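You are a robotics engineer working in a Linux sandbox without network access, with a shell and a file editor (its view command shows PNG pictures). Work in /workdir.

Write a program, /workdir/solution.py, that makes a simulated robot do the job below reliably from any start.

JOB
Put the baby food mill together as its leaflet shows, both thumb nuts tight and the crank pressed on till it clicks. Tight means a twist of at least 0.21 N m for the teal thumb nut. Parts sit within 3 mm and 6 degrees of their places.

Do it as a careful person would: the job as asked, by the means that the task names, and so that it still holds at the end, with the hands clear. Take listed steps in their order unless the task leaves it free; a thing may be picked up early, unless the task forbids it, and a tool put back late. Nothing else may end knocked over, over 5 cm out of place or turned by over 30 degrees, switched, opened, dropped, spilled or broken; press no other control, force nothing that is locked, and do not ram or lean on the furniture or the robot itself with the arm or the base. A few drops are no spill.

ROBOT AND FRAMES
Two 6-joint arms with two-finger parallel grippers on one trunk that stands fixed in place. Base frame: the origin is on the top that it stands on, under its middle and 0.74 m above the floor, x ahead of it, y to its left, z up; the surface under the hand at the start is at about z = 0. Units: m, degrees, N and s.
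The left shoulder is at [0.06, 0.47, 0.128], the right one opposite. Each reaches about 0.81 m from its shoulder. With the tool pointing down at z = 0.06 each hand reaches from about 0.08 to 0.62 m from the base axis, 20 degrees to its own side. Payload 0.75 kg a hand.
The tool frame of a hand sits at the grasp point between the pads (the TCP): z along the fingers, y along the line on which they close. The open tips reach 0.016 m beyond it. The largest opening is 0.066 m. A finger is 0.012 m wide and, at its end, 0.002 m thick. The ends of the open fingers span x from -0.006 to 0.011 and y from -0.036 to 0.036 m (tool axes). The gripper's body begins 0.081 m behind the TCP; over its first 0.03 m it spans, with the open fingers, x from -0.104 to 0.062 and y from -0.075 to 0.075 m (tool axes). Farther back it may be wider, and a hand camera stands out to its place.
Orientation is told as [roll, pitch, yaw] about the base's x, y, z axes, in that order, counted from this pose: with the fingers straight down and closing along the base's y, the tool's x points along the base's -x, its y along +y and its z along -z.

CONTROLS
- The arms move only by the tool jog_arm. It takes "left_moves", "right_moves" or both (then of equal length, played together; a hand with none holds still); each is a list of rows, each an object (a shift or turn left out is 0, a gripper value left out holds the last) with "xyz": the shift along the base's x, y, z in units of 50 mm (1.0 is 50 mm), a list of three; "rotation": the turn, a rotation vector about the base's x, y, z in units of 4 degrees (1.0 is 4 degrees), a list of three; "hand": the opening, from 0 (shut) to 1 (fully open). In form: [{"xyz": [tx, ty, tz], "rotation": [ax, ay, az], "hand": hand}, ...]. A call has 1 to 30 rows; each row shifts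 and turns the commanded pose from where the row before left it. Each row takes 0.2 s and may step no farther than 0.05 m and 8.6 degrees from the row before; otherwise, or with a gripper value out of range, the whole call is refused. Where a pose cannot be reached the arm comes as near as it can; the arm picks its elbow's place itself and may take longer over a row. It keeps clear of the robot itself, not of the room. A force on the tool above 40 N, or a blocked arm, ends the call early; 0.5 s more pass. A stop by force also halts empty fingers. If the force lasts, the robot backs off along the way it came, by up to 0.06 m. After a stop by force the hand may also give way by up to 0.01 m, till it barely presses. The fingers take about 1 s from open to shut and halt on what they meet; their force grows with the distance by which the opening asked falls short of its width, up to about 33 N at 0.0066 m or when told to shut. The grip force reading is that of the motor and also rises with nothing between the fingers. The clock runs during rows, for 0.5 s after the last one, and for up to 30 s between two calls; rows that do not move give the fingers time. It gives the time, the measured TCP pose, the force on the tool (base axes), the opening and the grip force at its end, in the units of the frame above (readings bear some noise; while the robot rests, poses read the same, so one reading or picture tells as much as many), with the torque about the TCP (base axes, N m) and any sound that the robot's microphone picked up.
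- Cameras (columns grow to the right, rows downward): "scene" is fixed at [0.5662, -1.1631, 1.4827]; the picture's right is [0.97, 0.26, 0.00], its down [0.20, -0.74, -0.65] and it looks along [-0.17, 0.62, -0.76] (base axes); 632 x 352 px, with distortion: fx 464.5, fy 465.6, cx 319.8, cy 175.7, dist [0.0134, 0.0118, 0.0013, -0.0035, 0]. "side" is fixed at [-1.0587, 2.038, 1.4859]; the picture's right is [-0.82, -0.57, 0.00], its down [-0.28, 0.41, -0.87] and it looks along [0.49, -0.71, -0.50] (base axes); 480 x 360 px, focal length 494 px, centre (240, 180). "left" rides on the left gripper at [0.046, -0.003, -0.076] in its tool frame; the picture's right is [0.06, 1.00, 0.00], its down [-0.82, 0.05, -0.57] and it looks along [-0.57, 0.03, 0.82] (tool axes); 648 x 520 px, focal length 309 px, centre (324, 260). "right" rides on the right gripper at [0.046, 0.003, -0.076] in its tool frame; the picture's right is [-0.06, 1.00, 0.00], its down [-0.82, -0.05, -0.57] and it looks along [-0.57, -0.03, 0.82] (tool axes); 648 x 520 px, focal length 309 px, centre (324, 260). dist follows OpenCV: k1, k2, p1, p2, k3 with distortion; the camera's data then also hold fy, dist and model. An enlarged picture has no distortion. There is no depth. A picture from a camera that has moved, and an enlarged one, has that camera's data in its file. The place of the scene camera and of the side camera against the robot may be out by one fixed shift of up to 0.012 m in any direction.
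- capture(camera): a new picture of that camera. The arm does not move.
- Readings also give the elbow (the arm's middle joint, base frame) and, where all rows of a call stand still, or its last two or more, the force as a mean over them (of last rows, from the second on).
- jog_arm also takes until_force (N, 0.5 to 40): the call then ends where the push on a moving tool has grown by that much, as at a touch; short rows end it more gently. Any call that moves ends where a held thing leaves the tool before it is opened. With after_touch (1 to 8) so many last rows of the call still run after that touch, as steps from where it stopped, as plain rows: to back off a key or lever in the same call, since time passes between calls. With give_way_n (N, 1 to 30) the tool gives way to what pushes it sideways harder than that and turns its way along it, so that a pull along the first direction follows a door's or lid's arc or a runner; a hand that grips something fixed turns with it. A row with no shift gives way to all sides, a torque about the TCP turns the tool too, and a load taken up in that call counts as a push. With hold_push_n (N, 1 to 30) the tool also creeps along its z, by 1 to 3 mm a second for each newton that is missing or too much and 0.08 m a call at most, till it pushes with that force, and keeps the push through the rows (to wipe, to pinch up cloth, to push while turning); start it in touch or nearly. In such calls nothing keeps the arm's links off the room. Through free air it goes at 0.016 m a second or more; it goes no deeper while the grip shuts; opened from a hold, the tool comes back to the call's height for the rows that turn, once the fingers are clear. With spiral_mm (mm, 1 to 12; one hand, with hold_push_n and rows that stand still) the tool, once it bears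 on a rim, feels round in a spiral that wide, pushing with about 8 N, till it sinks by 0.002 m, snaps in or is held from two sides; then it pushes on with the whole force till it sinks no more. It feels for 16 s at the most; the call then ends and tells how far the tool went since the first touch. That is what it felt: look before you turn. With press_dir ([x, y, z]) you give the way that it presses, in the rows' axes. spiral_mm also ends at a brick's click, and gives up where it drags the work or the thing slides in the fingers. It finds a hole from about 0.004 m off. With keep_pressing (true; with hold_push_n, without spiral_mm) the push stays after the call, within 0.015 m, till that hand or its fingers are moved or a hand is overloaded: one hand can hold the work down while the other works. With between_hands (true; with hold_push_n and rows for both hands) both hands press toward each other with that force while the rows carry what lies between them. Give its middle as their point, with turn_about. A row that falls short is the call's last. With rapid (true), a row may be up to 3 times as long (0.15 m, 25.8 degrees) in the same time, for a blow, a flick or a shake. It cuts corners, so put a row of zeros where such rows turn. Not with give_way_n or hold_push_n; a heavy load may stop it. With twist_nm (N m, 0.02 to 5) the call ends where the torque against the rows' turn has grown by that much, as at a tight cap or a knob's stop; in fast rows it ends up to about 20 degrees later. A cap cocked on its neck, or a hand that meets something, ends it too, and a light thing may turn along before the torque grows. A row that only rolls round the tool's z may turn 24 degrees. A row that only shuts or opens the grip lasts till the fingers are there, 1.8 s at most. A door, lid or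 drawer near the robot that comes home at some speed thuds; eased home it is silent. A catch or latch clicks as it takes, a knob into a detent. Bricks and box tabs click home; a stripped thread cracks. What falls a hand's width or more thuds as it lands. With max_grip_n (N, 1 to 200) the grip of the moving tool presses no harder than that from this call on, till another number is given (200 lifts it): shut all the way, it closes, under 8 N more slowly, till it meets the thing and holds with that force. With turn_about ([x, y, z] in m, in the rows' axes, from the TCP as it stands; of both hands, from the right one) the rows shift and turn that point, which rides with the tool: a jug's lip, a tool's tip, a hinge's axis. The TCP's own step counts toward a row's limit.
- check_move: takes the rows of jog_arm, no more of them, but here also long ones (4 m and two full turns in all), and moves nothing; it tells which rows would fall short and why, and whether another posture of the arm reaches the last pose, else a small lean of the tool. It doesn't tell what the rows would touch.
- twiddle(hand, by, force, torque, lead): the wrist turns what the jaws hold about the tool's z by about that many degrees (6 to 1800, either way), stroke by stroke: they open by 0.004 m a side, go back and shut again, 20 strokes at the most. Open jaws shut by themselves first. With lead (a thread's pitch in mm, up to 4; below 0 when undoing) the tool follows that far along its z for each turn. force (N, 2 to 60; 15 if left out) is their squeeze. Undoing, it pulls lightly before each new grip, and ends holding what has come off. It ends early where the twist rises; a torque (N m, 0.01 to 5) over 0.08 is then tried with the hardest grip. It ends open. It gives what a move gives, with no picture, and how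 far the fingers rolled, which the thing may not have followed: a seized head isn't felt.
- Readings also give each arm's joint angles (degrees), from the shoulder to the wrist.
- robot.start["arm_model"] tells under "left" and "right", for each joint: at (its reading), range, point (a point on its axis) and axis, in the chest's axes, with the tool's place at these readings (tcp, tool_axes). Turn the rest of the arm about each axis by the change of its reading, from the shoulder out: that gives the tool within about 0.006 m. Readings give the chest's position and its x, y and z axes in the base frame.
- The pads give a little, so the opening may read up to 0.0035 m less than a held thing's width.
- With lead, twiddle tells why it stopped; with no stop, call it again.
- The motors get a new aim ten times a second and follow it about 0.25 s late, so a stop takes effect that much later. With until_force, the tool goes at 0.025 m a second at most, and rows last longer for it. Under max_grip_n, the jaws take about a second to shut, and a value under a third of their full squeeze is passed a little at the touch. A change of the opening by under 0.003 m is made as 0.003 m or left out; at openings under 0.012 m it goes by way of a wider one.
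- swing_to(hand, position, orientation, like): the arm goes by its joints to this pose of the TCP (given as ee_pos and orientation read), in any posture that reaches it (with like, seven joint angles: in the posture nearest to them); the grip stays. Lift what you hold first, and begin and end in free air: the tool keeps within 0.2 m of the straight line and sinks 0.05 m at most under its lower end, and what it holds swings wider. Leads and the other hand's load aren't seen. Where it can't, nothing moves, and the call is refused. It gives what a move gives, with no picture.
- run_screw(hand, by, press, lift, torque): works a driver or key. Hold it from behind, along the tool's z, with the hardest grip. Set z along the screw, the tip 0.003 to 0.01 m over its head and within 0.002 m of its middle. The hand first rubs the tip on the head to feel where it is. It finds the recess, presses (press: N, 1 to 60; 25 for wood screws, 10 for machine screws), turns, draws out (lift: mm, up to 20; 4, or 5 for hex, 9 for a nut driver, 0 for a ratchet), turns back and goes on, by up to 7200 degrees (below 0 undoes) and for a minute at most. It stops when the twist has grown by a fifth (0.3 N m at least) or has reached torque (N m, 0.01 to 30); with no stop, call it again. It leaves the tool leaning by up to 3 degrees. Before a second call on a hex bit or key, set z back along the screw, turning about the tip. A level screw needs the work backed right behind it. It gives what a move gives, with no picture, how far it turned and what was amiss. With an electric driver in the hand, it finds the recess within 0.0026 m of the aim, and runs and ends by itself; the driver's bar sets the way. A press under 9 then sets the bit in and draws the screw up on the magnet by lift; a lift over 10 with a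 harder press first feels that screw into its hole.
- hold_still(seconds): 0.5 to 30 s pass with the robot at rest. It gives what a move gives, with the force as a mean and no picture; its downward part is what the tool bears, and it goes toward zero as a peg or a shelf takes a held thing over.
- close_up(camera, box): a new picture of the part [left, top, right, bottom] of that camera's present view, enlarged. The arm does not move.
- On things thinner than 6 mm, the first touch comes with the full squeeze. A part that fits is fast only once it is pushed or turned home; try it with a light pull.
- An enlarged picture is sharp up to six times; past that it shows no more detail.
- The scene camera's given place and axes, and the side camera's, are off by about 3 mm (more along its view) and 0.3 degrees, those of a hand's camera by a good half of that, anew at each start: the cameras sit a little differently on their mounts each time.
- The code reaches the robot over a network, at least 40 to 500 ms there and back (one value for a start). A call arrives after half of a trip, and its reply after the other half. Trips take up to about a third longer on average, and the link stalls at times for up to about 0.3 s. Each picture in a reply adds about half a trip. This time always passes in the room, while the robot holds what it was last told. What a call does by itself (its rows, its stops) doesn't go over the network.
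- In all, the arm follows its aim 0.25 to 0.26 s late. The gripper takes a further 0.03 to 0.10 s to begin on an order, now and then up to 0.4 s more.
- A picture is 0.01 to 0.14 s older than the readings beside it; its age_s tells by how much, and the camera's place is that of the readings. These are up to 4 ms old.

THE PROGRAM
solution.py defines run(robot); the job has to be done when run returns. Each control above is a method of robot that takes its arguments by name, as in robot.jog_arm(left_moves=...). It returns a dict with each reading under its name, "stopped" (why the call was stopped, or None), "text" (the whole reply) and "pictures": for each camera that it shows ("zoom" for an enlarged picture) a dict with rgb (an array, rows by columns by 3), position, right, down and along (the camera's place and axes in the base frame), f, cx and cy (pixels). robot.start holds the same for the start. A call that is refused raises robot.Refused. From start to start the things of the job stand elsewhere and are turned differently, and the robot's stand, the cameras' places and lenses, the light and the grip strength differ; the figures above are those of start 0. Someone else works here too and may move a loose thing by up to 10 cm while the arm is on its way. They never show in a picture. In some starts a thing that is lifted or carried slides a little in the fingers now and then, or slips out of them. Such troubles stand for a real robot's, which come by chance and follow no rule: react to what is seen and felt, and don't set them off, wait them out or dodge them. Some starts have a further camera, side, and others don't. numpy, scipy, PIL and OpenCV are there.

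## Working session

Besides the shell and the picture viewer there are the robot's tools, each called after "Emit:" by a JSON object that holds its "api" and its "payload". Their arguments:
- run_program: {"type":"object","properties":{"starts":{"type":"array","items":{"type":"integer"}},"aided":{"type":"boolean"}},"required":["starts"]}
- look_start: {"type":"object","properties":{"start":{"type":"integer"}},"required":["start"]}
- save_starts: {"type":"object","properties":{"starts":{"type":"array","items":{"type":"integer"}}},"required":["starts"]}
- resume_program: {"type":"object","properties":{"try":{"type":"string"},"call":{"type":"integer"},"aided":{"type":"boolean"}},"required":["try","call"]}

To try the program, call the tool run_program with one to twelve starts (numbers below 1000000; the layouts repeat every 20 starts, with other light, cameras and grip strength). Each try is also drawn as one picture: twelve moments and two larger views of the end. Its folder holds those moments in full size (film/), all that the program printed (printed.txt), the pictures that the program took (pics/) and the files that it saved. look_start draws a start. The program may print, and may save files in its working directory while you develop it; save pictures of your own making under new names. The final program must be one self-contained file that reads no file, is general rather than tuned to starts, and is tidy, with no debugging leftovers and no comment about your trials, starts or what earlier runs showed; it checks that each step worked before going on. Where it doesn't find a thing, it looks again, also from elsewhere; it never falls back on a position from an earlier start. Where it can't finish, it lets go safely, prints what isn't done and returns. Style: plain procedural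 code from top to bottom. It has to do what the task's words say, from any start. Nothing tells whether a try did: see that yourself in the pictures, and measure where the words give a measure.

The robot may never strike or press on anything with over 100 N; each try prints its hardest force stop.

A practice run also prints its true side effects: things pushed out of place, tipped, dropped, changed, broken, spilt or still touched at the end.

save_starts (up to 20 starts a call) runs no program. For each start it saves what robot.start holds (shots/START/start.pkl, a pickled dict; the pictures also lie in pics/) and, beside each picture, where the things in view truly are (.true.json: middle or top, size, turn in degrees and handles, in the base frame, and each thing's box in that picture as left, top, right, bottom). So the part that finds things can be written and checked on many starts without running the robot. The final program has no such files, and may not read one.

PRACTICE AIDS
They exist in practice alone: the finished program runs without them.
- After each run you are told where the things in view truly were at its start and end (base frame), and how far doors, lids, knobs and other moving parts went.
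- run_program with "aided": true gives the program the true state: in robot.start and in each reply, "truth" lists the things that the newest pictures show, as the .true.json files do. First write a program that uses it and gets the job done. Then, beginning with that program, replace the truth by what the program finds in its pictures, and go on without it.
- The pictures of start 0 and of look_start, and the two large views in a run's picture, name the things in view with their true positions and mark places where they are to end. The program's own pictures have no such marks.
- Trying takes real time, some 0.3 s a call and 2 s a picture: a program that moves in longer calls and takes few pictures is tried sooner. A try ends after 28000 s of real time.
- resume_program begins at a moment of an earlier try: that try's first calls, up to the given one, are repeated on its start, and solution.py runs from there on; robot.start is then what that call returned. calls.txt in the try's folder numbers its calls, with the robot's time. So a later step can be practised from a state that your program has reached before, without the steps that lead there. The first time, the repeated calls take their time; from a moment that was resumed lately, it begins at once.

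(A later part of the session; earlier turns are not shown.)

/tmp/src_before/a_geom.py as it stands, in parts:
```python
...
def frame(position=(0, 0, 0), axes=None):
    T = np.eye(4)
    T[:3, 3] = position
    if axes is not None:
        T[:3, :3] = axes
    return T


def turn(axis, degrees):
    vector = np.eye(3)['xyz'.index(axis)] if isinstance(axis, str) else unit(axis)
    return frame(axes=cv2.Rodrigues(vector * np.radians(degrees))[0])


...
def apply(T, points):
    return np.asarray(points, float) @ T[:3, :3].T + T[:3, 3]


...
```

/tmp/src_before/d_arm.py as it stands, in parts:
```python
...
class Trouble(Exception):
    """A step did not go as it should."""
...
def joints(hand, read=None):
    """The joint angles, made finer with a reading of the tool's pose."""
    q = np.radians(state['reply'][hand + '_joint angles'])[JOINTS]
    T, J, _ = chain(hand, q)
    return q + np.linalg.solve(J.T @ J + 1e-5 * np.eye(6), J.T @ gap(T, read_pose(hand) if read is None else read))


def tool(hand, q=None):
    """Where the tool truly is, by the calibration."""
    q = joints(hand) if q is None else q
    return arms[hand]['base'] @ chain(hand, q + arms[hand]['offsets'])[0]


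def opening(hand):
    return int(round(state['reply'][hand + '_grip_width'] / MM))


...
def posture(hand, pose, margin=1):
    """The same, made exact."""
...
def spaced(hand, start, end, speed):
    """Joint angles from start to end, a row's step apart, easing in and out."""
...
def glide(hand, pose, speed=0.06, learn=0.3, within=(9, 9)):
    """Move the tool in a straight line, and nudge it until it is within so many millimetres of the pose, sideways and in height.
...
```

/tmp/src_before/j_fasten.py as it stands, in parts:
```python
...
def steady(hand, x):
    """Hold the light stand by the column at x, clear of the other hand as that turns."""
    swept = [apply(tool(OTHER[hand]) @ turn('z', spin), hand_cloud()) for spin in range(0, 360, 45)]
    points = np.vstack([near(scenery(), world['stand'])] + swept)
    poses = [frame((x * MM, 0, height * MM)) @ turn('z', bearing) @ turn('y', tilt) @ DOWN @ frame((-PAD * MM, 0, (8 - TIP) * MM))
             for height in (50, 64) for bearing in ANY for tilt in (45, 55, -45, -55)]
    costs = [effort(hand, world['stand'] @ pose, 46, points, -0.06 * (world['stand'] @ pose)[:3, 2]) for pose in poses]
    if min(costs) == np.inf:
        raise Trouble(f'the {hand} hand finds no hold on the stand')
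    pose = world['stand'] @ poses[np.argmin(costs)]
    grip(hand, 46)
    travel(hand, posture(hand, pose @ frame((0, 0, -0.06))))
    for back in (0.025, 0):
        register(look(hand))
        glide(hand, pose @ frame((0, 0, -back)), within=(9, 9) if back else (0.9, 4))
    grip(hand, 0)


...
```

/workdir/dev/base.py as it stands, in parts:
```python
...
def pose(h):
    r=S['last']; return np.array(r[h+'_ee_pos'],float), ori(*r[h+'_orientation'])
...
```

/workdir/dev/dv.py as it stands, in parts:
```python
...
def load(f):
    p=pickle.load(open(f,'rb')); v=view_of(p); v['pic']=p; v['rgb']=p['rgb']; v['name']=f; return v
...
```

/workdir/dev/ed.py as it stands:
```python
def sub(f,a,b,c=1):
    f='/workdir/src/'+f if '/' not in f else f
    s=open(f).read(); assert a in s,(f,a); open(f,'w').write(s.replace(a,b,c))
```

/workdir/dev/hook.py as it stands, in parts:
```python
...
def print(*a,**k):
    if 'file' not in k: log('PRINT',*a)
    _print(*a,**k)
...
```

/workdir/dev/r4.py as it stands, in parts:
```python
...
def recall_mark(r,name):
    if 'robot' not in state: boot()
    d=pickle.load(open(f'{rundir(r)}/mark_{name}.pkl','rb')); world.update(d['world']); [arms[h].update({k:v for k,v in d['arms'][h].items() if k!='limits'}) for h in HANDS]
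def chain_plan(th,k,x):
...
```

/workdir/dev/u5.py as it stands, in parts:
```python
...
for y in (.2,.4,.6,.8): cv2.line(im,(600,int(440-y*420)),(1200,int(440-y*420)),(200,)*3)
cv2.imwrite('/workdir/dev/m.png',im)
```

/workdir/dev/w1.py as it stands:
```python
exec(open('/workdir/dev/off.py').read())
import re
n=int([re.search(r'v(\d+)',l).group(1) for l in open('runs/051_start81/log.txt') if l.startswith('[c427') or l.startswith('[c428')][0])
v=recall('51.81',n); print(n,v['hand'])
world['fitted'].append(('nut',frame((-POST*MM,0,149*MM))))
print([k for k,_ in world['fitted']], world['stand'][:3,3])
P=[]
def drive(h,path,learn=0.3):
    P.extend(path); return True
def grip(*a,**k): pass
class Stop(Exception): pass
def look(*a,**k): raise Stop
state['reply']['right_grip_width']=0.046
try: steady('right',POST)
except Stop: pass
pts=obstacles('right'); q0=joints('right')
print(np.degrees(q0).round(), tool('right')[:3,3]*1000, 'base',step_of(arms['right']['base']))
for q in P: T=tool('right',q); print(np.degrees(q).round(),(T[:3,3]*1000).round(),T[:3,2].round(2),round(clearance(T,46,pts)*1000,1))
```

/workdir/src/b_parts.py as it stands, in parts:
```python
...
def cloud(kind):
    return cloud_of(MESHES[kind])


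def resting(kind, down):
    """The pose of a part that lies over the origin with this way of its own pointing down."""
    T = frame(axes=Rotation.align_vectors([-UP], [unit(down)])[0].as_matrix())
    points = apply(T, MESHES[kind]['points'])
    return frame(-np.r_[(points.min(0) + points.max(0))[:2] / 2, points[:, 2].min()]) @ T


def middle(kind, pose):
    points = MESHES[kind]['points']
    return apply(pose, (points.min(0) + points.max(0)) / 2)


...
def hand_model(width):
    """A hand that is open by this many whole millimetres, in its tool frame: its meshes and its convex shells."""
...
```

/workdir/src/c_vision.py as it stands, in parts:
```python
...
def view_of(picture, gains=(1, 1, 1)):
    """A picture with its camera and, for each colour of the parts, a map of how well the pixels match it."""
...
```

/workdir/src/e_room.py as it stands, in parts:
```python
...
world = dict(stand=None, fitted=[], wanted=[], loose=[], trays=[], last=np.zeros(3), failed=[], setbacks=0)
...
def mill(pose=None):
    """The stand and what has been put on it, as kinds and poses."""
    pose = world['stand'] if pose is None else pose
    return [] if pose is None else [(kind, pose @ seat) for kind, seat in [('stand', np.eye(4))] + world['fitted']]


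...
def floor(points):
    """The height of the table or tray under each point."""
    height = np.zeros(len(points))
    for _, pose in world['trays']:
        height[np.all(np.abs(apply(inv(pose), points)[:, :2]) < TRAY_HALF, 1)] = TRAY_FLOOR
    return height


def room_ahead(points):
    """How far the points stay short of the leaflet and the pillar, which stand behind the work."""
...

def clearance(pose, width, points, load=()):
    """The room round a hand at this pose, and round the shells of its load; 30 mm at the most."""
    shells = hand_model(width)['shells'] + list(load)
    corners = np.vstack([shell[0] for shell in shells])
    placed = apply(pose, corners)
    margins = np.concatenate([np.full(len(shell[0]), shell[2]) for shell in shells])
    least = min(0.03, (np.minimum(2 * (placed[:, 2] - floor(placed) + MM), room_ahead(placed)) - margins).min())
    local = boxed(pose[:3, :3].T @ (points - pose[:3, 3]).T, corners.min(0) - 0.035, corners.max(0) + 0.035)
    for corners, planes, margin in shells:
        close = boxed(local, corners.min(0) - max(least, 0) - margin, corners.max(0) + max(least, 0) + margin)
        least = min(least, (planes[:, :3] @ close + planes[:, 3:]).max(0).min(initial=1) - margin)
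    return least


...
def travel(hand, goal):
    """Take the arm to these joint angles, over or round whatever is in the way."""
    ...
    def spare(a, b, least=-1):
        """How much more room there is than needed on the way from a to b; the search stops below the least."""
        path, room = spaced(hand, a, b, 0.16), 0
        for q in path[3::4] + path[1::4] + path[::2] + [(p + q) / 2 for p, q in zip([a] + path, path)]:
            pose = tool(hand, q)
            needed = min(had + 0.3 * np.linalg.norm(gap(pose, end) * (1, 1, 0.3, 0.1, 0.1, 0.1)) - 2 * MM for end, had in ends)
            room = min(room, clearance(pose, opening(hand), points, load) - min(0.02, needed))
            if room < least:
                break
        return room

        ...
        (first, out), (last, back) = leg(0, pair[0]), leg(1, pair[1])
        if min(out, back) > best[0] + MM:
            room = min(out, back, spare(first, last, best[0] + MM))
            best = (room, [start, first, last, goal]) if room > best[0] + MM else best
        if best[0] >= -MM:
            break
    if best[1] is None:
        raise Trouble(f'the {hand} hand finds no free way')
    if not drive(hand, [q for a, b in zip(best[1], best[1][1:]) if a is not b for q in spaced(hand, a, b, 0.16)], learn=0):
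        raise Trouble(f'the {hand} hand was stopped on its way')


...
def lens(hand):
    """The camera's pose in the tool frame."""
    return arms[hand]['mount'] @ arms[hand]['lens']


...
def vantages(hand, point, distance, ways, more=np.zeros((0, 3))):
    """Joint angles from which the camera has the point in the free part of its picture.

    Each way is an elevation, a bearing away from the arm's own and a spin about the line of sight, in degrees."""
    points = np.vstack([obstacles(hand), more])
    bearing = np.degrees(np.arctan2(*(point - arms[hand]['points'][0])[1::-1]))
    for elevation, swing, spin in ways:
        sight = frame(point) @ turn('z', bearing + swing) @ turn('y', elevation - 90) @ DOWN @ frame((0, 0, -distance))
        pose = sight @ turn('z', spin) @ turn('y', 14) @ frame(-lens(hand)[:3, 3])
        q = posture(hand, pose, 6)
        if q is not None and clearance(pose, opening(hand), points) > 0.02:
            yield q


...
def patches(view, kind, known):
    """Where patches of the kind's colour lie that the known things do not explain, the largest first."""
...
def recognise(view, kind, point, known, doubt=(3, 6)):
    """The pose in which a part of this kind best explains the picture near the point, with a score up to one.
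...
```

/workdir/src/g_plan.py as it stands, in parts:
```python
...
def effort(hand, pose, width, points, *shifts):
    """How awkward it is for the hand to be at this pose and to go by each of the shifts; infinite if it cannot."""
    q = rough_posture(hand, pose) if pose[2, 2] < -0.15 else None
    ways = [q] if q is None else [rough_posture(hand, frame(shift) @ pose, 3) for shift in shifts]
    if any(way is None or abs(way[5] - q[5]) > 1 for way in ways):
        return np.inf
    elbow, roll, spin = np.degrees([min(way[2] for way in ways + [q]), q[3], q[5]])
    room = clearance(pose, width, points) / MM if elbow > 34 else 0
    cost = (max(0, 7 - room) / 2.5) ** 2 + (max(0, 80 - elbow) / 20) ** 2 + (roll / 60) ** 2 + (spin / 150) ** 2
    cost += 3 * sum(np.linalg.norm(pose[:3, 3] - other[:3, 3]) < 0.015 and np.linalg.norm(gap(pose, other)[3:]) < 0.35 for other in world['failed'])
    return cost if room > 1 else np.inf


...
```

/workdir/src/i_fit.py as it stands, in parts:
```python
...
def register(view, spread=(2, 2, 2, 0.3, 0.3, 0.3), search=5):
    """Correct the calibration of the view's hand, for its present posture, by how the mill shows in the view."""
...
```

```bash
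cd /workdir; cat src/f_survey.py src/c_vision.py
```

```text
# ---------------------------------------------------------------- calibration

TABLE = np.array([0.89, 1.0, 0.85])


def balance(hand, view):
    """Set the camera's white balance by the pale green of the table."""
    spots = np.mgrid[:view['size'][0]:4, :view['size'][1]:4].reshape(2, -1).T
    colours = view['raw'][spots[:, 1], spots[:, 0]]
    near = np.linalg.norm(on_plane(view, spots, 0) - (0.25, 0, 0), axis=1) < 0.24
    colours = colours[near & (colours.max(1) < 0.95) & (colours.max(1) > 0.25) & (colours.min(1) > 0.65 * colours.max(1))]
    if len(colours) > 200:
        greenness = colours[:, 1] / (colours[:, 0] + colours[:, 2])
        table = np.median(colours[greenness > np.percentile(greenness, 60)], 0)
        arms[hand]['gains'] = np.clip(TABLE * table[1] / table, 0.85, 1.15)


def find_stand(hand, swing):
    """The first sight of the stand, with a camera whose place is only roughly known."""
    for x, y in ((0.28, 0.04), (0.28, 0.2), (0.28, -0.12), (0.16, 0.04), (0.38, 0.04)):
        if face(hand, (x, y, 0.03), 0.4, (66, 56, 46), (swing, 0)):
            view = look(hand)
            for point in patches(view, 'stand', [])[:2]:
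                score, pose = recognise(view, 'stand', point, [], (20, 6))
                if score > 0.3:
                    return view, pose if pose[1, 0] < 0 else pose @ turn('z', 180)
    raise Trouble('the stand is not to be seen')


def adjust(sightings):
    """Find the joint offsets, the arms' footings and the stand's place that best agree with all sights of the stand."""
    doubt = np.r_[np.radians([2.5] * 6), [3 * MM] * 3, np.radians([0.3] * 3), [0.5 * MM] * 3, np.radians([0.2] * 3)]
    first = world['stand']

    def misses(x):
        world['stand'] = frame((*(first[:2, 3] + x[36:38] * 0.1), 0)) @ turn('z', np.degrees(np.arctan2(first[1, 0], first[0, 0]) + x[38]))
        for hand, values in zip(HANDS, x[:36].reshape(2, 18) * doubt):
            arms[hand].update(offsets=values[:6], footing=motion(values[6:12]), base=motion(values[6:12]),
                              mount=motion(values[12:] + arms[hand]['fingers']))
        return np.concatenate([x] + [weight @ step_of(inv(world['stand']) @ tool(hand, q) @ lens(hand) @ seen)
                                     for hand, q, seen, weight in sightings])

    misses(least_squares(misses, np.zeros(39), max_nfev=8).x)


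def calibrate(hand, earlier):
    """Let the hand look at the stand from several sides, and at its own fingertips. Gives all sightings so far."""
    shifts = []
    for swing in (0, 25, -25):
        sightings = []
        for way in (None, (75, 0, 0), (60, 0, 0), (60, 35, 50), (65, -30, -55), (44, -30, 0), (44, 35, -15)):
            if way is None:
                view, pose = find_stand(hand, swing)
                balance(hand, view)
            elif face(hand, middle('stand', world['stand']) - 0.02 * UP, 0.31, (way[0], way[0] - 12, way[0] - 22), (way[1], way[1] / 2, 0), way[2]):
                view, pose = look(hand), world['stand']
            else:
                continue
            move = fit([view], [(hand_model(OPEN)['blades'], view['tool'])], [], view['tool'], (3, 3, 3, 0.1, 0.1, 0.1), 6)[0]
            shifts.append(step_of(inv(view['tool']) @ inv(move) @ view['tool'] @ arms[hand]['mount']))
            arms[hand]['fingers'] = np.r_[np.median(shifts, 0)[:3], 0, 0, 0]
            if way:
                pose = fit([view], bodies(mill(pose)), view['hands'], pose, (4, 4, 4, 1, 1, 1), 8)[0] @ pose
            move, share, doubt = fit([view], bodies(mill(pose)), view['hands'], pose, (20, 20, 20, 5, 5, 5), 2)
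            if share > 0.5 and (way is None or np.linalg.norm(gap(world['stand'], move @ pose) * (1, 1, 1, 0.2, 0.2, 0.2)) < 0.012):
                doubt += np.diag(np.r_[[0.3 * MM] * 3, np.radians([0.1] * 3)] ** 2)
                sightings.append((hand, view['q'], inv(view['camera']) @ move @ pose, np.linalg.cholesky(np.linalg.inv(doubt)).T))
                world['stand'] = world['stand'] if earlier or way else pose
                adjust(earlier + sightings)
            elif way is None:
                break
        if len(sightings) > 3:
            return earlier + sightings
    raise Trouble(f'the {hand} camera does not see the stand well enough')


# ---------------------------------------------------------------- finding the parts

def sweep(hand, places):
    """Views from above of these places on the table."""
    for x, y in places:
        ahead = -np.degrees(np.arctan2(y - arms[hand]['points'][0, 1], x - arms[hand]['points'][0, 0]))
        if face(hand, (x, y, 0), 0.36, (82, 72, 62, 50), (ahead, ahead / 2, 0)):
            yield look(hand)


def find_tray(hand, views):
    """Note where the tray on this hand's side lies, since its rim is in the fingers' way."""
    cell = 2 * MM
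    grid = np.stack(np.meshgrid(np.arange(0.05, 0.6, cell), np.arange(0, 0.55, cell) * SIDE[hand], 6 * MM, indexing='ij'), -1)[:, :, 0]
    votes = np.zeros(grid.shape[:2], np.float32)
    for view in views:
        image = (2 * view['maps'][COLOURS.index('tray')] - 1) * (1 - silhouette(view, view['hands'] + bodies(mill() + lying())))
        votes += cv2.remap(image, pixels(view, grid).astype(np.float32), None, cv2.INTER_LINEAR)
    best = (0.3, None)
    for yaw in range(-20, 21):
        offsets = apply(turn('z', -yaw), np.mgrid[-85:86, -85:86, :1].reshape(3, -1).T * (cell, cell * SIDE[hand], 0))
        inside = np.all(np.abs(offsets[:, :2]) < TRAY_HALF, 1).reshape(171, 171)
        _, score, _, (j, i) = cv2.minMaxLoc(cv2.filter2D(np.clip(votes, -1, 1), -1, np.float32(inside / inside.sum()), borderType=cv2.BORDER_CONSTANT))
        best = max(best, (score, frame(grid[i, j] * (1, 1, 0)) @ turn('z', yaw)), key=lambda pair: pair[0])
    if best[1] is not None:
        world['trays'].append((hand + ' tray', best[1]))


def in_plain_view(view, kind, pose):
    spots = pixels(view, apply(pose, cloud(kind)[::len(cloud(kind)) // 40]))
    spots = spots[np.all((spots > 0) & (spots < view['size']), 1)]
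    depth = cast(view, view['hands'] + bodies(mill()), spots)[0]
    return np.sum(depth > apply(inv(view['camera']), pose[:3, 3])[2]) > 36


def take_stock(view):
    """Bring the list of loose parts up to date with what the view shows."""
    known = view['hands'] + bodies(mill())
    world['loose'] = [thing for thing in world['loose']
                      if not in_plain_view(view, thing['kind'], thing['pose']) or overlap(view, thing['kind'], thing['pose'], known) > 0.12]
    seen = []
    for kind in world['wanted']:
        for point in patches(view, kind, mill())[:6]:
            score, pose = recognise(view, kind, point, mill())
            if score > 0.25 and on_table(middle(kind, pose)):
                seen.append(dict(kind=kind, pose=pose, score=score))
    for thing in seen:
        note(thing)


def note(thing):
    """Add a sighting to the loose parts, unless a better one lies in the same place."""
    centre = middle(thing['kind'], thing['pose'])
    rivals = [other for other in world['loose']
              if np.linalg.norm(middle(other['kind'], other['pose']) - centre) < 0.4 * min(extent(thing['kind']), extent(other['kind']))]
    if all(other['score'] < thing['score'] + 0.15 * (other['kind'] == thing['kind']) for other in rivals):
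        world['loose'] = [other for other in world['loose'] if not any(other is rival for rival in rivals)] + [thing]


def survey(hand):
    """Look over this hand's side of the table."""
    views = []
    for view in sweep(hand, [(x, 0.28 * SIDE[hand]) for x in (0.13, 0.28, 0.43)]):
        take_stock(view)
        views.append(view)
    return views


# ---------------------------------------------------------------- pictures and edge fitting

# Each colour's hue, the spread of it, its least saturation and how far its hue drifts in glare.
HUES = dict(teal=(177, 20, 0.36, 0), green=(100, 26, 0.36, 0), orange=(23, 11, 0.5, 4), yellow=(49, 12, 0.36, 3), red=(358, 11, 0.42, 0))


def ramp(value, low, high):
    return np.clip((value - low) / (high - low), 0, 1)


def view_of(picture, gains=(1, 1, 1)):
    """A picture with its camera and, for each colour of the parts, a map of how well the pixels match it."""
    raw = cv2.GaussianBlur(np.asarray(picture['rgb'], np.float32) / 255, (0, 0), 0.8)
    rgb = np.minimum(raw * (1 + (np.float32(gains) - 1) * ramp(raw.min(2, keepdims=True), 0.97, 0.8)), 1)
    hue, saturation, value = cv2.split(cv2.cvtColor(rgb, cv2.COLOR_RGB2HSV))
    maps = np.zeros((len(COLOURS),) + hue.shape, np.float32)
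    glare = ramp(raw.max(2), 0.82, 0.97)
    for colour, (centre, spread, least, drift) in HUES.items():
        off = np.abs((hue - centre - drift * glare + 180) % 360 - 180) - abs(drift) * glare
        maps[COLOURS.index(colour)] = (ramp(off, spread + 6, spread - 2) * ramp(saturation / least + 0.35 * glare, 0.8, 1.2)
                                       * ramp(value, 0.05, 0.11))
    warm = rgb[..., 0] - np.maximum(rgb[..., 2] + 0.01 - 0.045 * ramp(value, 0.6, 0.85), rgb[..., 1] - 0.035)
    maps[COLOURS.index('cream')] = (ramp(warm + ramp(value, 0.85, 0.97) * 0.04, -0.01, 0.02) * ramp(saturation, 0.42, 0.3)
                                    * ramp(value, 0.25, 0.4))
    red, green, blue = cv2.split(np.log(cv2.GaussianBlur(rgb, (0, 0), 1.2) + 0.02))
    greenish, bluish = green - (red + blue) / 2, blue - red
    table = (greenish > 0.085) & (saturation < 0.25) & (value > 0.3)
    bluish -= np.median(bluish[table]) if table.mean() > 0.04 else -0.035
    greyish = ramp(greenish, 0.085, 0.055) * ramp(saturation, 0.45, 0.35)
    maps[COLOURS.index('tray')] = greyish * ramp(bluish, 0.09, 0.14)
    maps[COLOURS.index('steel')] = greyish * ramp(bluish, 0.14, 0.09) * ramp(value, 0.2, 0.3)
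    lab = cv2.cvtColor(rgb, cv2.COLOR_RGB2Lab)
    u, _, vt = np.linalg.svd(np.c_[picture['right'], picture['down'], picture['along']])
    return dict(raw=raw, lab=lab, maps=maps, shine=maps[COLOURS.index('steel')] * ramp(lab[..., 0], 55, 70),
                camera=frame(picture['position'], u @ vt), f=picture['f'],
                centre=np.array([picture['cx'] - 0.5, picture['cy'] - 0.5]), size=np.array(hue.shape[::-1]))


def shrunk(image, factor):
    rows, columns = np.array(image.shape) // factor
    return cv2.resize(np.float32(image[:rows * factor, :columns * factor]), (columns, rows), interpolation=cv2.INTER_AREA)


def gleam(view, colour):
    """A map of where a face of this colour may be washed out by glare."""
    return 0.8 * (colour != 'steel') * (1 - view['maps'][COLOURS.index(colour)]) * view['shine']


def pixels(view, points):
    local = apply(inv(view['camera']), points)
    return view['centre'] + view['f'] * local[..., :2] / np.maximum(local[..., 2:], 1e-3)


def rays(view, spots):
    """Directions through pixels, in the camera's axes, of depth one."""
    spots = np.atleast_2d(spots)
    return np.c_[(spots - view['centre']) / view['f'], np.ones(len(spots))]


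def cast(view, bodies, spots):
    """Depth, colour, normal and body number of what each pixel should show."""
    through = rays(view, spots).astype(np.float32)
    depth, colour = np.full(len(through), 9.0), np.zeros(len(through), int)
    normal, owner = np.zeros((len(through), 3)), np.full(len(through), -1)
    for number, (mesh, pose) in enumerate(bodies):
        T = inv(view['camera']) @ pose
        points, normals = apply(T, mesh['points']), mesh['normals'] @ T[:3, :3].T
        near = np.arange(len(through))
        if points[:, 2].min() > 0.002:
            flat = points[:, :2] / points[:, 2:]
            near = np.flatnonzero(np.all((through[:, :2] >= flat.min(0)) & (through[:, :2] <= flat.max(0)), 1))
        offset = np.sum(normals * points[mesh['faces'][:, 0]], 1)
        front = np.flatnonzero(offset < 0)
        a, b, c = points[mesh['faces'][front].T]
        inside = np.ones((len(near), len(front)), bool)
        for p, q in ((a, b), (b, c), (c, a)):
            inside &= through[near] @ np.cross(p, q).T.astype(np.float32) <= 0
        ray, face = np.nonzero(inside)
        ray, face = near[ray], front[face]
        far = offset[face] / np.minimum(np.sum(normals[face] * through[ray], 1), -1e-9)
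        order = np.argsort(-far)
        order = order[far[order] < depth[ray[order]]]
        ray, face = ray[order], face[order]
        depth[ray], colour[ray], normal[ray], owner[ray] = far[order], mesh['colours'][face], normals[face], number
    return depth, colour, normal, owner


def outline(view, bodies, others, most):
    """Points on the edges of the bodies that the view should show, with the way across them and the colours beside."""
    ends = []
    for mesh, pose in bodies:
        eye = apply(inv(pose), view['camera'][:3, 3])
        facing = np.sum(mesh['normals'] * (eye - mesh['points'][mesh['faces'][:, 0]]), 1) > 0
        one, two = facing[mesh['sides'].T]
        ends.append(apply(pose, mesh['points'][mesh['edges'][(one != two) | (one & mesh['crease'])]]))
    ends = np.vstack(ends)
    ends = ends[apply(inv(view['camera']), ends)[..., 2].min(1) > 0.01]
    flat = pixels(view, ends)
    shown = np.all((flat.max(1) > 0) & (flat.min(1) < view['size']), 1)
    ends, flat = ends[shown], flat[shown]
    along = flat[:, 1] - flat[:, 0]
    run = np.r_[0, np.cumsum(np.minimum(np.linalg.norm(along, axis=1), view['size'][0]))]
    marks = np.arange(0.5, run[-1], max(2.5, run[-1] / most))
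    k = np.searchsorted(run, marks) - 1
    share = ((marks - run[k]) / (run[k + 1] - run[k]))[:, None]
    points = ends[k, 0] * (1 - share) + ends[k, 1] * share
    across = unit(along[k][:, ::-1] * (1, -1))
    spots = pixels(view, points)
    shown = np.all((spots > 4) & (spots < view['size'] - 5), 1)
    points, across, spots = points[shown], across[shown], spots[shown]
    depth, colour, normal, owner = (x.reshape(2, len(spots), *x.shape[1:]) for x in
                                    cast(view, bodies + others, np.r_[spots - 0.7 * across, spots + 0.7 * across]))
    distance = apply(inv(view['camera']), points)[:, 2]
    pixel = distance / view['f']
    grazing = np.abs(np.sum(normal * unit(rays(view, spots)), 2))
    touching = np.abs(depth - distance) < 0.3 * MM + 1.5 * pixel / np.maximum(grazing, 0.12)
    seen = np.any(touching & (owner >= 0) & (owner < len(bodies)), 0) & np.all(touching | (depth > distance), 0)
    jump = ~touching.all(0) | (colour[0] != colour[1])
    keep = seen & (jump | (np.sum(normal[0] * normal[1], 1) < 0.85))
    return dict(points=points[keep], across=across[keep], spots=spots[keep], colours=colour[:, keep], jump=jump[keep])


def edge_candidates(view, line, reach):
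    """For each outline point, the three best edges across it: their offsets in pixels and their weights."""
    steps = np.arange(-reach - 4, reach + 5, dtype=np.float32)
    grid = (line['spots'][:, None] + line['across'][:, None] * steps[:, None]).astype(np.float32)
    side = (line['across'][:, None, ::-1] * (1.2, -1.2)).astype(np.float32)

    def sample(image):
        return sum(cv2.remap(image, grid + k * side, None, cv2.INTER_LINEAR, borderMode=cv2.BORDER_REPLICATE)
                   for k in (-1, 0, 1)) / 3

    lab, shine = sample(view['lab']), sample(view['shine'])
    slope = np.linalg.norm(lab[:, 2:] - lab[:, :-2], axis=2)[:, 2:-2]
    before, now, after = slope[:, :-2], slope[:, 1:-1], slope[:, 2:]
    first, second = line['colours']
    gate = np.where((first == second)[:, None], 0.15, np.full(now.shape, 0.3))
    known = np.zeros(len(first), bool)
    for colour in np.unique(line['colours']):
        if COLOURS[colour] in HUES or COLOURS[colour] == 'cream':
            match = np.maximum(sample(view['maps'][colour]), 0.25 * shine * (COLOURS[colour] in HUES))
            low = np.maximum(match[:, :-8], match[:, 2:-6]), np.minimum(match[:, :-8], match[:, 2:-6])
            high = np.maximum(match[:, 8:], match[:, 6:-2]), np.minimum(match[:, 8:], match[:, 6:-2])
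            score = np.where(((first == colour) & (second == colour))[:, None], 0.35 * low[0] * high[0],
                             np.where((first == colour)[:, None], low[0] * (1 - 0.9 * high[1]), high[0] * (1 - 0.9 * low[1])))
            here = (first == colour) | (second == colour)
            gate[here] = np.maximum(gate[here] * known[here, None], score[here])
            known |= here
    weight = np.where((now >= before) & (now > after), np.maximum(gate, 0.08) * now ** 2 / (now ** 2 + 16), 0)
    fine = 0.5 * (after - before) / np.maximum(2 * now - before - after, 1e-6)
    best = np.argsort(-weight * np.exp(-0.5 * (steps[4:-4] / reach) ** 2), axis=1)[:, :3]
    return np.take_along_axis(steps[4:-4] + np.clip(fine, -0.5, 0.5), best, 1), np.take_along_axis(weight, best, 1)


def fit(views, bodies, others, origin, spread, search, most=900):
    """Move the bodies as one until their edges lie on those of the views.

    spread is the doubt about the three shifts (mm) and turns (degrees) in the frame origin, search how far off (mm) an
    edge is first sought. Gives the move, the share of the colour edges that were found, and the remaining doubt."""
    prior = np.diag(1 / np.r_[np.array(spread[:3]) * MM, np.radians(spread[3:])] ** 2)
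    state, information, share = np.eye(4), prior, 0.0
    widths = [search * MM * 0.55 ** k for k in range(9) if search * 0.55 ** k > 0.9] + [0.8 * MM] * 2
    for width in widths:
        now = origin @ state
        moved = [(mesh, now @ inv(origin) @ pose) for mesh, pose in bodies]
        rows = []
        for view in views:
            line = outline(view, moved, others, most)
            if len(line['points']) < 8:
                continue
            local = apply(inv(view['camera']), line['points'])
            scale = local[:, 2] / view['f']
            offsets, weights = edge_candidates(view, line, int(np.clip(width / np.median(scale), 3, 70)))
            pull = np.c_[line['across'], -np.sum(line['across'] * local[:, :2], 1) / local[:, 2]]
            pull = pull @ view['camera'][:3, :3].T @ now[:3, :3]
            rows.append((np.c_[pull, np.cross(apply(inv(now), line['points']), pull)], offsets * scale[:, None], weights,
                         scale, np.where(line['colours'][0] != line['colours'][1], 1, 0.3 * line['jump'])))
        if not rows:
            return np.eye(4), 0.0, np.linalg.inv(prior)
        J, offsets, weights, scale, border = (np.concatenate(x) for x in zip(*rows))
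        step = np.zeros(6)
        for sigma in width * np.array([0.7, 0.6, 0.5, 0.4, 0.3, 0.25, 0.2]):
            sigma = np.maximum(sigma, 0.8 * scale)[:, None]
            miss = offsets - (J @ step)[:, None]
            like = weights * np.exp(-0.5 * (miss / sigma) ** 2)
            belief = like / (like.sum(1, keepdims=True) + 0.04) * weights / sigma ** 2 * min(1, 60 / len(J))
            information = J.T @ (J * belief.sum(1)[:, None]) + prior
            step = np.linalg.solve(information, J.T @ np.sum(belief * offsets, 1) - prior @ step_of(state))
        state = state @ motion(step)
        found = np.any((np.abs(miss) < np.maximum(0.6 * MM, 1.5 * scale)[:, None]) & (weights > 0.1 * border[:, None]), 1)
        share = found @ border / max(border.sum(), 15)
    return origin @ state @ inv(origin), share, np.linalg.inv(information)


def silhouette(view, bodies, colour=None):
    """The pixels that the bodies, or their faces of one colour, cover."""
    mask = np.zeros(view['size'][::-1], np.uint8)
    for mesh, pose in bodies:
        eye = apply(inv(pose), view['camera'][:3, 3])
        use = np.sum(mesh['normals'] * (eye - mesh['points'][mesh['faces'][:, 0]]), 1) > 0
        if colour:
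            use &= mesh['colours'] == COLOURS.index(colour)
        flat = np.clip(pixels(view, apply(pose, mesh['points'])), -3000, 3000)
        for triangle in np.round(flat[mesh['faces'][use]] * 8).astype(np.int32):
            cv2.fillConvexPoly(mask, triangle, 1, shift=3)
    return mask
```

```bash
cd /workdir; cat dev/ed.py; cat runs/050_start80/printed.txt | cut -c1-200 | head -30; ls runs/051_start80 | grep mark; cat > dev/w2.py <<'E'
exec(open('/workdir/dev/r4.py').read())
recall_mark('51.80','crank')
print([(t['kind'],(t['pose'][:3,3]*1000).round()) for t in world['loose']], [(k,(p[:3,3]*1000).round()) for k,p in world['trays']], world['stand'][:3,3])
th=[t for t in world['loose'] if t['kind']=='crank'][0]
for down in KINDS['crank'][2][:3]:
  for yaw in (6,96,186,276):
    th['pose']=frame((0.244,0.492,0))@turn('z',yaw)@resting('crank',down)
    print(down,yaw,chain_plan(th,'crank',0)[0],flush=True)
E
timeout 500 python dev/w2.py
```

```text
def sub(f,a,b,c=1):
    f='/workdir/src/'+f if '/' not in f else f
    s=open(f).read(); assert a in s,(f,a); open(f,'w').write(s.replace(a,b,c))
Trying again: the left hand was stopped on its way.
The crank does not sit in its place.
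Trying again: no hand finds a way to take the crank.
Trying again: no hand finds a way to take the crank.
Trying again: no hand finds a way to take the crank.
Trying again: no hand finds a way to take the crank.
Trying again: no hand finds a way to take the crank.
Trying again: no hand finds a way to take the crank.
Trying again: no hand finds a way to take the crank.
Trying again: no hand finds a way to take the crank.
Giving up: the crank could not be put in its place. Not done: crank.
mark_bridge.pkl
mark_crank.pkl
mark_cup.pkl
mark_hopper.pkl
mark_nut.pkl
mark_nut2.pkl
mark_paddle.pkl
mark_sieve.pkl
mark_sleeve.pkl
[('crank', array([222., 412.,  13.]))] [('left tray', array([338., 324.,   0.])), ('right tray', array([ 340., -186.,    0.]))] [0.3  0.07 0.  ]
(0, 0, -1) 6 
(0, 0, -1) 96 
(0, 0, -1) 186 
(0, 0, -1) 276 
(0.12, 1, 0) 6 cra l5.3 t45 w16 0s
(0.12, 1, 0) 96 cra l6.1 t90 w23 >[100, 151]a90 l5.8 t45 w16 31s
(0.12, 1, 0) 186 cra l5.8 t90 w23 >[100, 151]a90 l5.8 t45 w16 23s
(0.12, 1, 0) 276 cra l6.4 t55 w16 0s
(0.12, -1, 0) 6 cra l8.3 t45 w16 3s
(0.12, -1, 0) 96 cra l7.3 t45 w16 0s
(0.12, -1, 0) 186 cra l13.5 t65 w16 26s
(0.12, -1, 0) 276 cra l8.4 t90 w23 >[100, 149]a90 l7.7 t45 w16 32s
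```

```bash
cd /workdir; ls runs/050_start80; ls runs/050_start80/pics | tail -24 | tr '\n' ' '; tail -75 runs/050_start80/calls.txt | awk '{printf "%s %s %s | ",$1,$2,$4}'
```

```text
calls.txt
film
film.png
pics
printed.txt
solution.py
661_zoom.json 661_zoom.png 663_zoom.json 663_zoom.png 666_zoom.json 666_zoom.png 668_zoom.json 668_zoom.png 670_zoom.json 670_zoom.png 673_zoom.json 673_zoom.png 675_zoom.json 675_zoom.png 677_zoom.json 677_zoom.png 679_zoom.json 679_zoom.png 682_zoom.json 682_zoom.png 684_zoom.json 684_zoom.png 686_zoom.json 686_zoom.png 551 850.9 jog_arm | 552 855.2 jog_arm | 553 855.3 capture | 554 855.8 close_up | 555 860.6 jog_arm | 556 864.3 jog_arm | 557 864.4 capture | 558 864.9 close_up | 559 870.0 jog_arm | 560 870.2 capture | 561 873.8 jog_arm | 562 874.0 close_up | 563 904.1 jog_arm | 564 904.3 close_up | 565 934.0 jog_arm | 566 934.1 close_up | 567 963.8 jog_arm | 568 964.0 close_up | 569 997.7 jog_arm | 570 997.8 close_up | 571 1027.6 jog_arm | 572 1027.7 close_up | 573 1058.0 jog_arm | 574 1058.1 close_up | 575 1088.4 jog_arm | 576 1088.5 close_up | 577 1119.7 jog_arm | 578 1119.8 close_up | 579 1150.7 jog_arm | 580 1150.8 close_up | 581 1180.9 jog_arm | 582 1181.0 close_up | 583 1209.8 jog_arm | 584 1210.0 close_up | 585 1242.3 jog_arm | 586 1242.5 close_up | 587 1273.5 jog_arm | 588 1273.6 close_up | 589 1304.6 jog_arm | 590 1304.7 close_up | 591 1334.3 jog_arm | 592 1334.4 close_up | 593 1367.8 jog_arm | 594 1367.9 close_up | 595 1399.2 jog_arm | 596 1399.3 close_up | 597 1430.6 jog_arm | 598 1430.7 close_up | 599 1460.5 jog_arm | 600 1460.6 close_up | 601 1489.2 jog_arm | 602 1489.4 close_up | 603 1516.2 jog_arm | 604 1516.3 close_up | 605 1546.5 jog_arm | 606 1546.6 close_up | 607 1577.8 jog_arm | 608 1577.9 close_up | 609 1612.2 jog_arm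 | 610 1612.3 close_up | 611 1640.2 jog_arm | 612 1640.3 close_up | 613 1667.3 jog_arm | 614 1667.5 close_up | 615 1691.6 jog_arm | 616 1691.7 close_up | 617 1723.5 jog_arm | 618 1723.6 close_up | 619 1752.2 jog_arm | 620 1752.3 close_up | 621 1783.3 jog_arm | 622 1783.5 close_up | 623 1814.5 jog_arm | 624 1814.6 close_up | 625 1846.1 jog_arm | 
```

View /workdir/runs/050_start80/film.png

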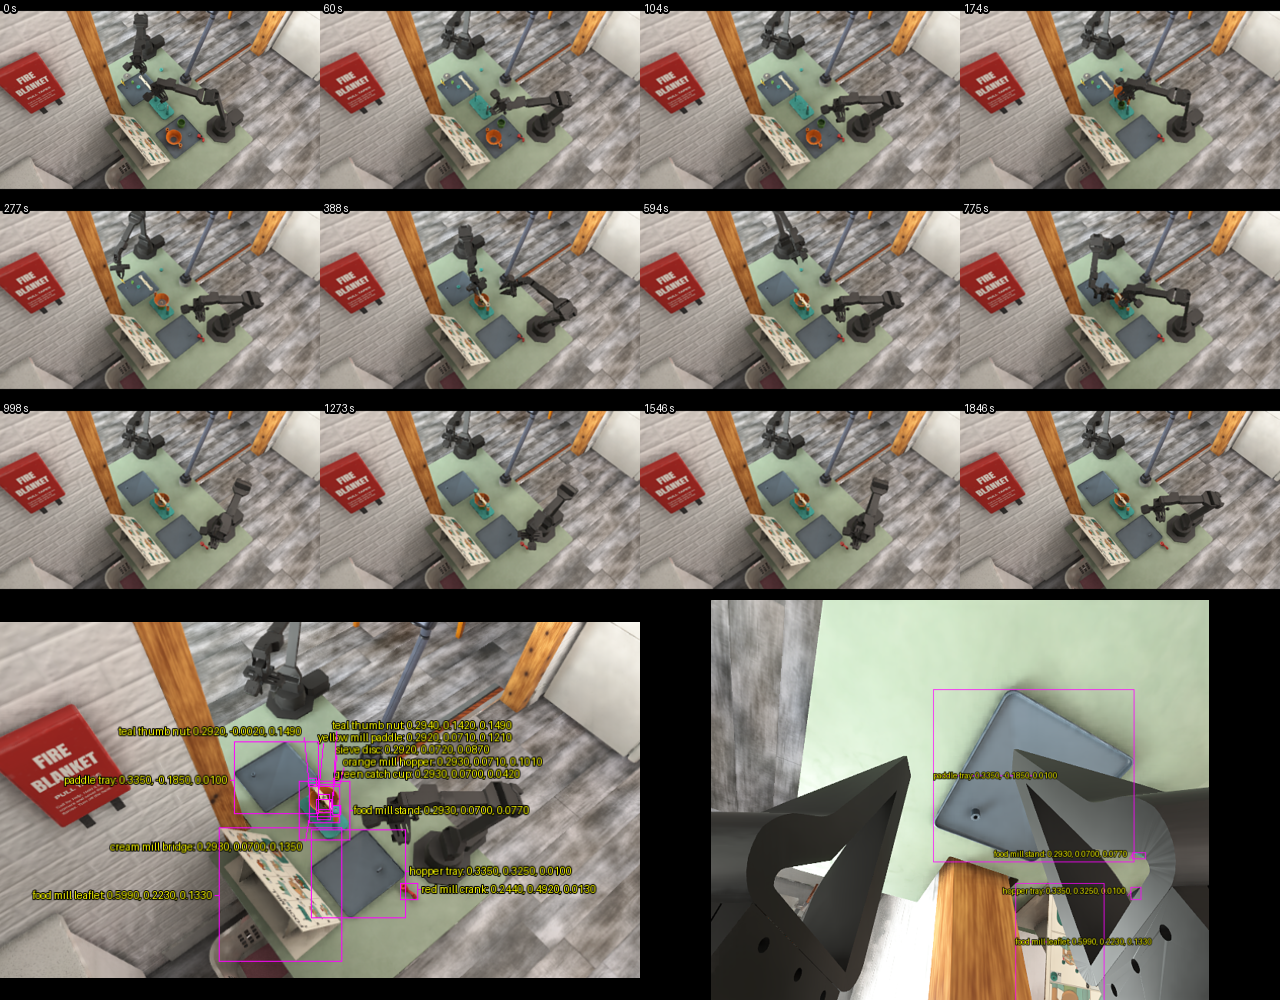

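```bash
cd /workdir; cat > dev/w3.py <<'E'
exec(open('/workdir/dev/r4.py').read())
import json
from PIL import Image
recall_mark('51.80','crank')
th=[t for t in world['loose'] if t['kind']=='crank'][0]
ims=[]
for n in (686,679,670):
    p=json.load(open(f'runs/050_start80/pics/{n}_zoom.json')); p['rgb']=np.array(Image.open(f'runs/050_start80/pics/{n}_zoom.png').convert('RGB'))
    if n==686: print({k:v for k,v in p.items() if k!='rgb'})
    h='left'; v=view_of(p,arms[h]['gains']); read=v['camera']@inv(arms[h]['lens'])
    b,o=arms[h]['base'],arms[h]['offsets']; arms[h]['base']=np.eye(4); arms[h]['offsets']=np.zeros(6); q=posture(h,read,-20); arms[h]['base'],arms[h]['offsets']=b,o
    v.update(hand=h,q=q,tool=tool(h,q),camera=tool(h,q)@lens(h)); v['hands']=[(hand_model(66)['fingers'],v['tool'])]
    pts=patches(v,'crank',mill()); s,pose=recognise(v,'crank',pts[0],mill()); th['pose']=pose
    print(n,s,(middle('crank',pose)*1000).round(),pose[2,:3].round(2),'z axis',pose[:3,2].round(2),'low',apply(pose,cloud('crank'))[:,2].min()*1000)
    print(chain_plan(dict(th),'crank',0)[0] if 0 else chain_plan(th,'crank',0)[0],flush=True)
    ims.append(p['rgb'])
Image.fromarray(np.hstack(ims)).resize((1200,321)).save('dev/m.png')
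E
timeout 500 python dev/w3.py
```

```text
{'position': [0.1956, 0.5569, 0.1966], 'right': [0.7665, 0.6419, -0.0193], 'down': [0.4774, -0.5495, 0.6858], 'along': [0.4296, -0.5348, -0.7276], 'f': 795.6, 'cx': 342.0, 'cy': 571.1, 'age_s': 0.024}
686 0.7883530395709916 [248. 490.  11.] [ 0.45 -0.12 -0.88] z axis [-0.18  0.43 -0.88] low -2.472863308529791
cra FAIL
679 0.7895261116700025 [248. 490.  11.] [ 0.46 -0.12 -0.88] z axis [-0.18  0.43 -0.88] low -2.661562598488265
cra FAIL
670 0.8509494638442994 [248. 490.  11.] [ 0.46 -0.1  -0.88] z axis [-0.16  0.44 -0.88] low -2.594784419194498
cra FAIL
```

```bash
cd /workdir; cp -r src dev/src_050; cat > dev/e1.py <<'E'
exec(open('/workdir/dev/ed.py').read())
sub('e_room.py','''def clearance(pose, width, points, load=()):
    """The room round a hand at this pose, and round the shells of its load; 30 mm at the most."""''','''def clearance(pose, width, points, load=()):
    """The room that a hand at this pose and the shells of its load have: to the table and its back, and to the points. 30 mm at the most."""''')
sub('e_room.py','''    least = min(0.03, (np.minimum(2 * (placed[:, 2] - floor(placed) + MM), room_ahead(placed)) - margins).min())
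''','''    bounds, least = (np.minimum(2 * (placed[:, 2] - floor(placed) + MM), room_ahead(placed)) - margins).min(initial=0.03), 0.03
''')
sub('e_room.py','''.min(initial=1) - margin)
    return least
''','''.min(initial=1) - margin)
    return np.array([bounds, least])
''')
sub('e_room.py','''            needed = min(had + 0.3 * np.linalg.norm(gap(pose, end) * (1, 1, 0.3, 0.1, 0.1, 0.1)) - 2 * MM for end, had in ends)
            room = min(room, clearance(pose, opening(hand), points, load) - min(0.02, needed))
''','''            needed = np.min([had + 0.3 * np.linalg.norm(gap(pose, end) * (1, 1, 0.3, 0.1, 0.1, 0.1)) - 2 * MM for end, had in ends], 0)
            room = min(room, *(clearance(pose, opening(hand), points, load) - np.minimum(0.02, needed)))
''')
sub('e_room.py','''    if not drive(hand, [q for a, b in zip(best[1], best[1][1:]) if a is not b for q in spaced(hand, a, b, 0.16)], learn=0):
        raise Trouble''','''    path = [q for a, b in zip(best[1], best[1][1:]) if a is not b for q in spaced(hand, a, b, 0.16)]
    if not drive(hand, path, learn=0):
        reached = np.linalg.norm(path - joints(hand), axis=1).argmin()
        drive(hand, ([start] + path)[reached::-1][:4], learn=0)
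        raise Trouble''')
sub('e_room.py',"clearance(pose, opening(hand), points) > 0.02","min(clearance(pose, opening(hand), points)) > 0.02")
sub('g_plan.py','''    room = clearance(pose, width, points) / MM if elbow > 34 else 0
''','''    room = min(clearance(pose, width, points)) / MM if elbow > 34 else 0
    for shift in shifts:
        room = min(room, min(clearance(frame(shift) @ pose, width, points)) / MM + 2) if room > 1 else room
''')
sub('j_fasten.py','''    grip(hand, 46)
    travel(hand, posture(hand, pose @ frame((0, 0, -0.06))))
    for back in (0.025, 0):
        register(look(hand))
        glide(hand, pose @ frame((0, 0, -back)), within=(9, 9) if back else (0.9, 4))
    grip(hand, 0)
''','''    world['failed'].append(pose)
    grip(hand, 46)
    travel(hand, posture(hand, pose @ frame((0, 0, -0.06))))
    for back in (0.025, 0):
        register(look(hand))
        glide(hand, pose @ frame((0, 0, -back)), within=(9, 9) if back else (0.9, 4))
    grip(hand, 0)
    if abs(opening(hand) - 21) > 6:
        raise Trouble(f'the {hand} hand has no hold on the stand')
    world['failed'].pop()
''')
E
python dev/e1.py; grep -n "clearance(" src/*.py | cut -c1-60; grep -h "grip . 0 ->" runs/051*/log.txt runs/04[5-9]*/log.txt | awk '{print int($9)}' | sort -n | uniq -c | tr '\n' ';'; sed -i 's/round(clearance(T,46,pts)\*1000,1)/(clearance(T,46,pts)*1000).round()/' dev/w1.py; timeout 200 python dev/w1.py | awk 'NR<5 || NR%3==0'
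```

```text
src/e_room.py:75:def clearance(pose, width, points, load=())
src/e_room.py:107:    ends = [(tool(hand, q), clearance(tool
src/e_room.py:115:            room = min(room, *(clearance(p
src/e_room.py:197:        if q is not None and min(clearance
src/g_plan.py:31:    room = min(clearance(pose, width, point
src/g_plan.py:33:        room = min(room, min(clearance(fram
     97 8;    124 9;     13 10;      1 11;     13 12;      2 13;      1 20;      2 21;      4 22;      6 23;      1 24;      7 28;      6 29;      8 30;     18 31;     79 32;     89 33;149 right
['cup', 'hopper', 'sieve', 'paddle', 'sleeve', 'bridge', 'nut', 'nut'] [0.29 0.02 0.  ]
[ 40.  24.  71.  55.  74. -86.] [351.81 -20.93 237.57] base [ 0.  0. -0.  0. -0.  0.]
[ 42.  21.  76.  55.  72. -86.] [329. -19. 239.] [-0.38  0.73 -0.56] [30. 30.]
[ 46.  14.  87.  56.  66. -87.] [282. -21. 238.] [-0.38  0.73 -0.56] [30. 16.]
[ 45.  14.  87.  56.  68. -74.] [286. -26. 233.] [-0.4   0.72 -0.57] [30. 20.]
[ 44.  16.  86.  55.  70. -55.] [291. -34. 227.] [-0.42  0.7  -0.58] [30. 22.]
[ 43.  17.  86.  55.  73. -35.] [297. -42. 221.] [-0.44  0.68 -0.58] [30. 23.]
[ 41.  18.  85.  55.  75. -16.] [302. -50. 215.] [-0.47  0.67 -0.58] [30. 23.]
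[40. 19. 85. 54. 78.  3.] [307. -59. 209.] [-0.49  0.65 -0.58] [30. 21.]
[39. 20. 84. 54. 80. 22.] [312. -68. 204.] [-0.51  0.63 -0.58] [30. 22.]
[37. 21. 84. 53. 82. 42.] [317. -77. 199.] [-0.53  0.61 -0.58] [29. 27.]
[36. 22. 83. 53. 85. 61.] [322. -87. 194.] [-0.56  0.6  -0.58] [24. 30.]
[35. 22. 83. 53. 86. 74.] [325. -93. 191.] [-0.57  0.58 -0.57] [18. 30.]
[35. 29. 90. 54. 78. 62.] [325. -93. 101.] [-0.57  0.58 -0.57] [18. 21.]
```

```bash
cd /workdir; for f in runs/051*/log.txt runs/04[3-9]*/log.txt; do awk '/grip . 46 ->/{h=$5;a=1;next} a&&/grip . 0 ->/&&$5==h{printf "%.1f ",$8;a=0} a&&/!!|MARK/{a=0}' $f; done; echo; cat dev/brief.sh; ls runs | tail -12 | tr '\n' ' '
```

```text
21.4 21.4 21.5 21.4 21.2 21.6 22.4 12.1 21.4 21.4 21.6 21.2 21.1 21.1 21.7 22.4 21.9 21.3 21.3 20.9 21.4 22.4 14.4 21.7 21.4 21.4 21.1 21.3 21.4 21.7 21.1 
#!/bin/bash
# brief.sh run : the key lines of every start of a run
for d in /workdir/runs/$1*; do echo "== $(basename $d)"; grep -E "MARK|PRINT|sight_at|plan_for|stopped in|heard|tighten" $d/log.txt | grep -v "torque grew" | sed 's/np.float64//; s/  */ /g; s/\[ /[/g; s/ \]/]/g; s/-0\. /0 /g; s/\. / /g; s/\.\]/]/g; s/ t[0-9]*\]/]/' | awk '/MARK/{m=$4; next} /sight_at/&&/True$/&&$6>0.6{printf "%s:%s ",$4,$6; next} /plan_for/&&!/None/{if($7+0<8) next} /tighten True/{printf "tight "; next} {print}' | cut -c1-${W:-150}; echo; done
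050_start86 050_start88 050_start90 050_start93 050_start96 050_start97 050_start99 051_start80 051_start81 051_start83 051_start86 052_start81 
```

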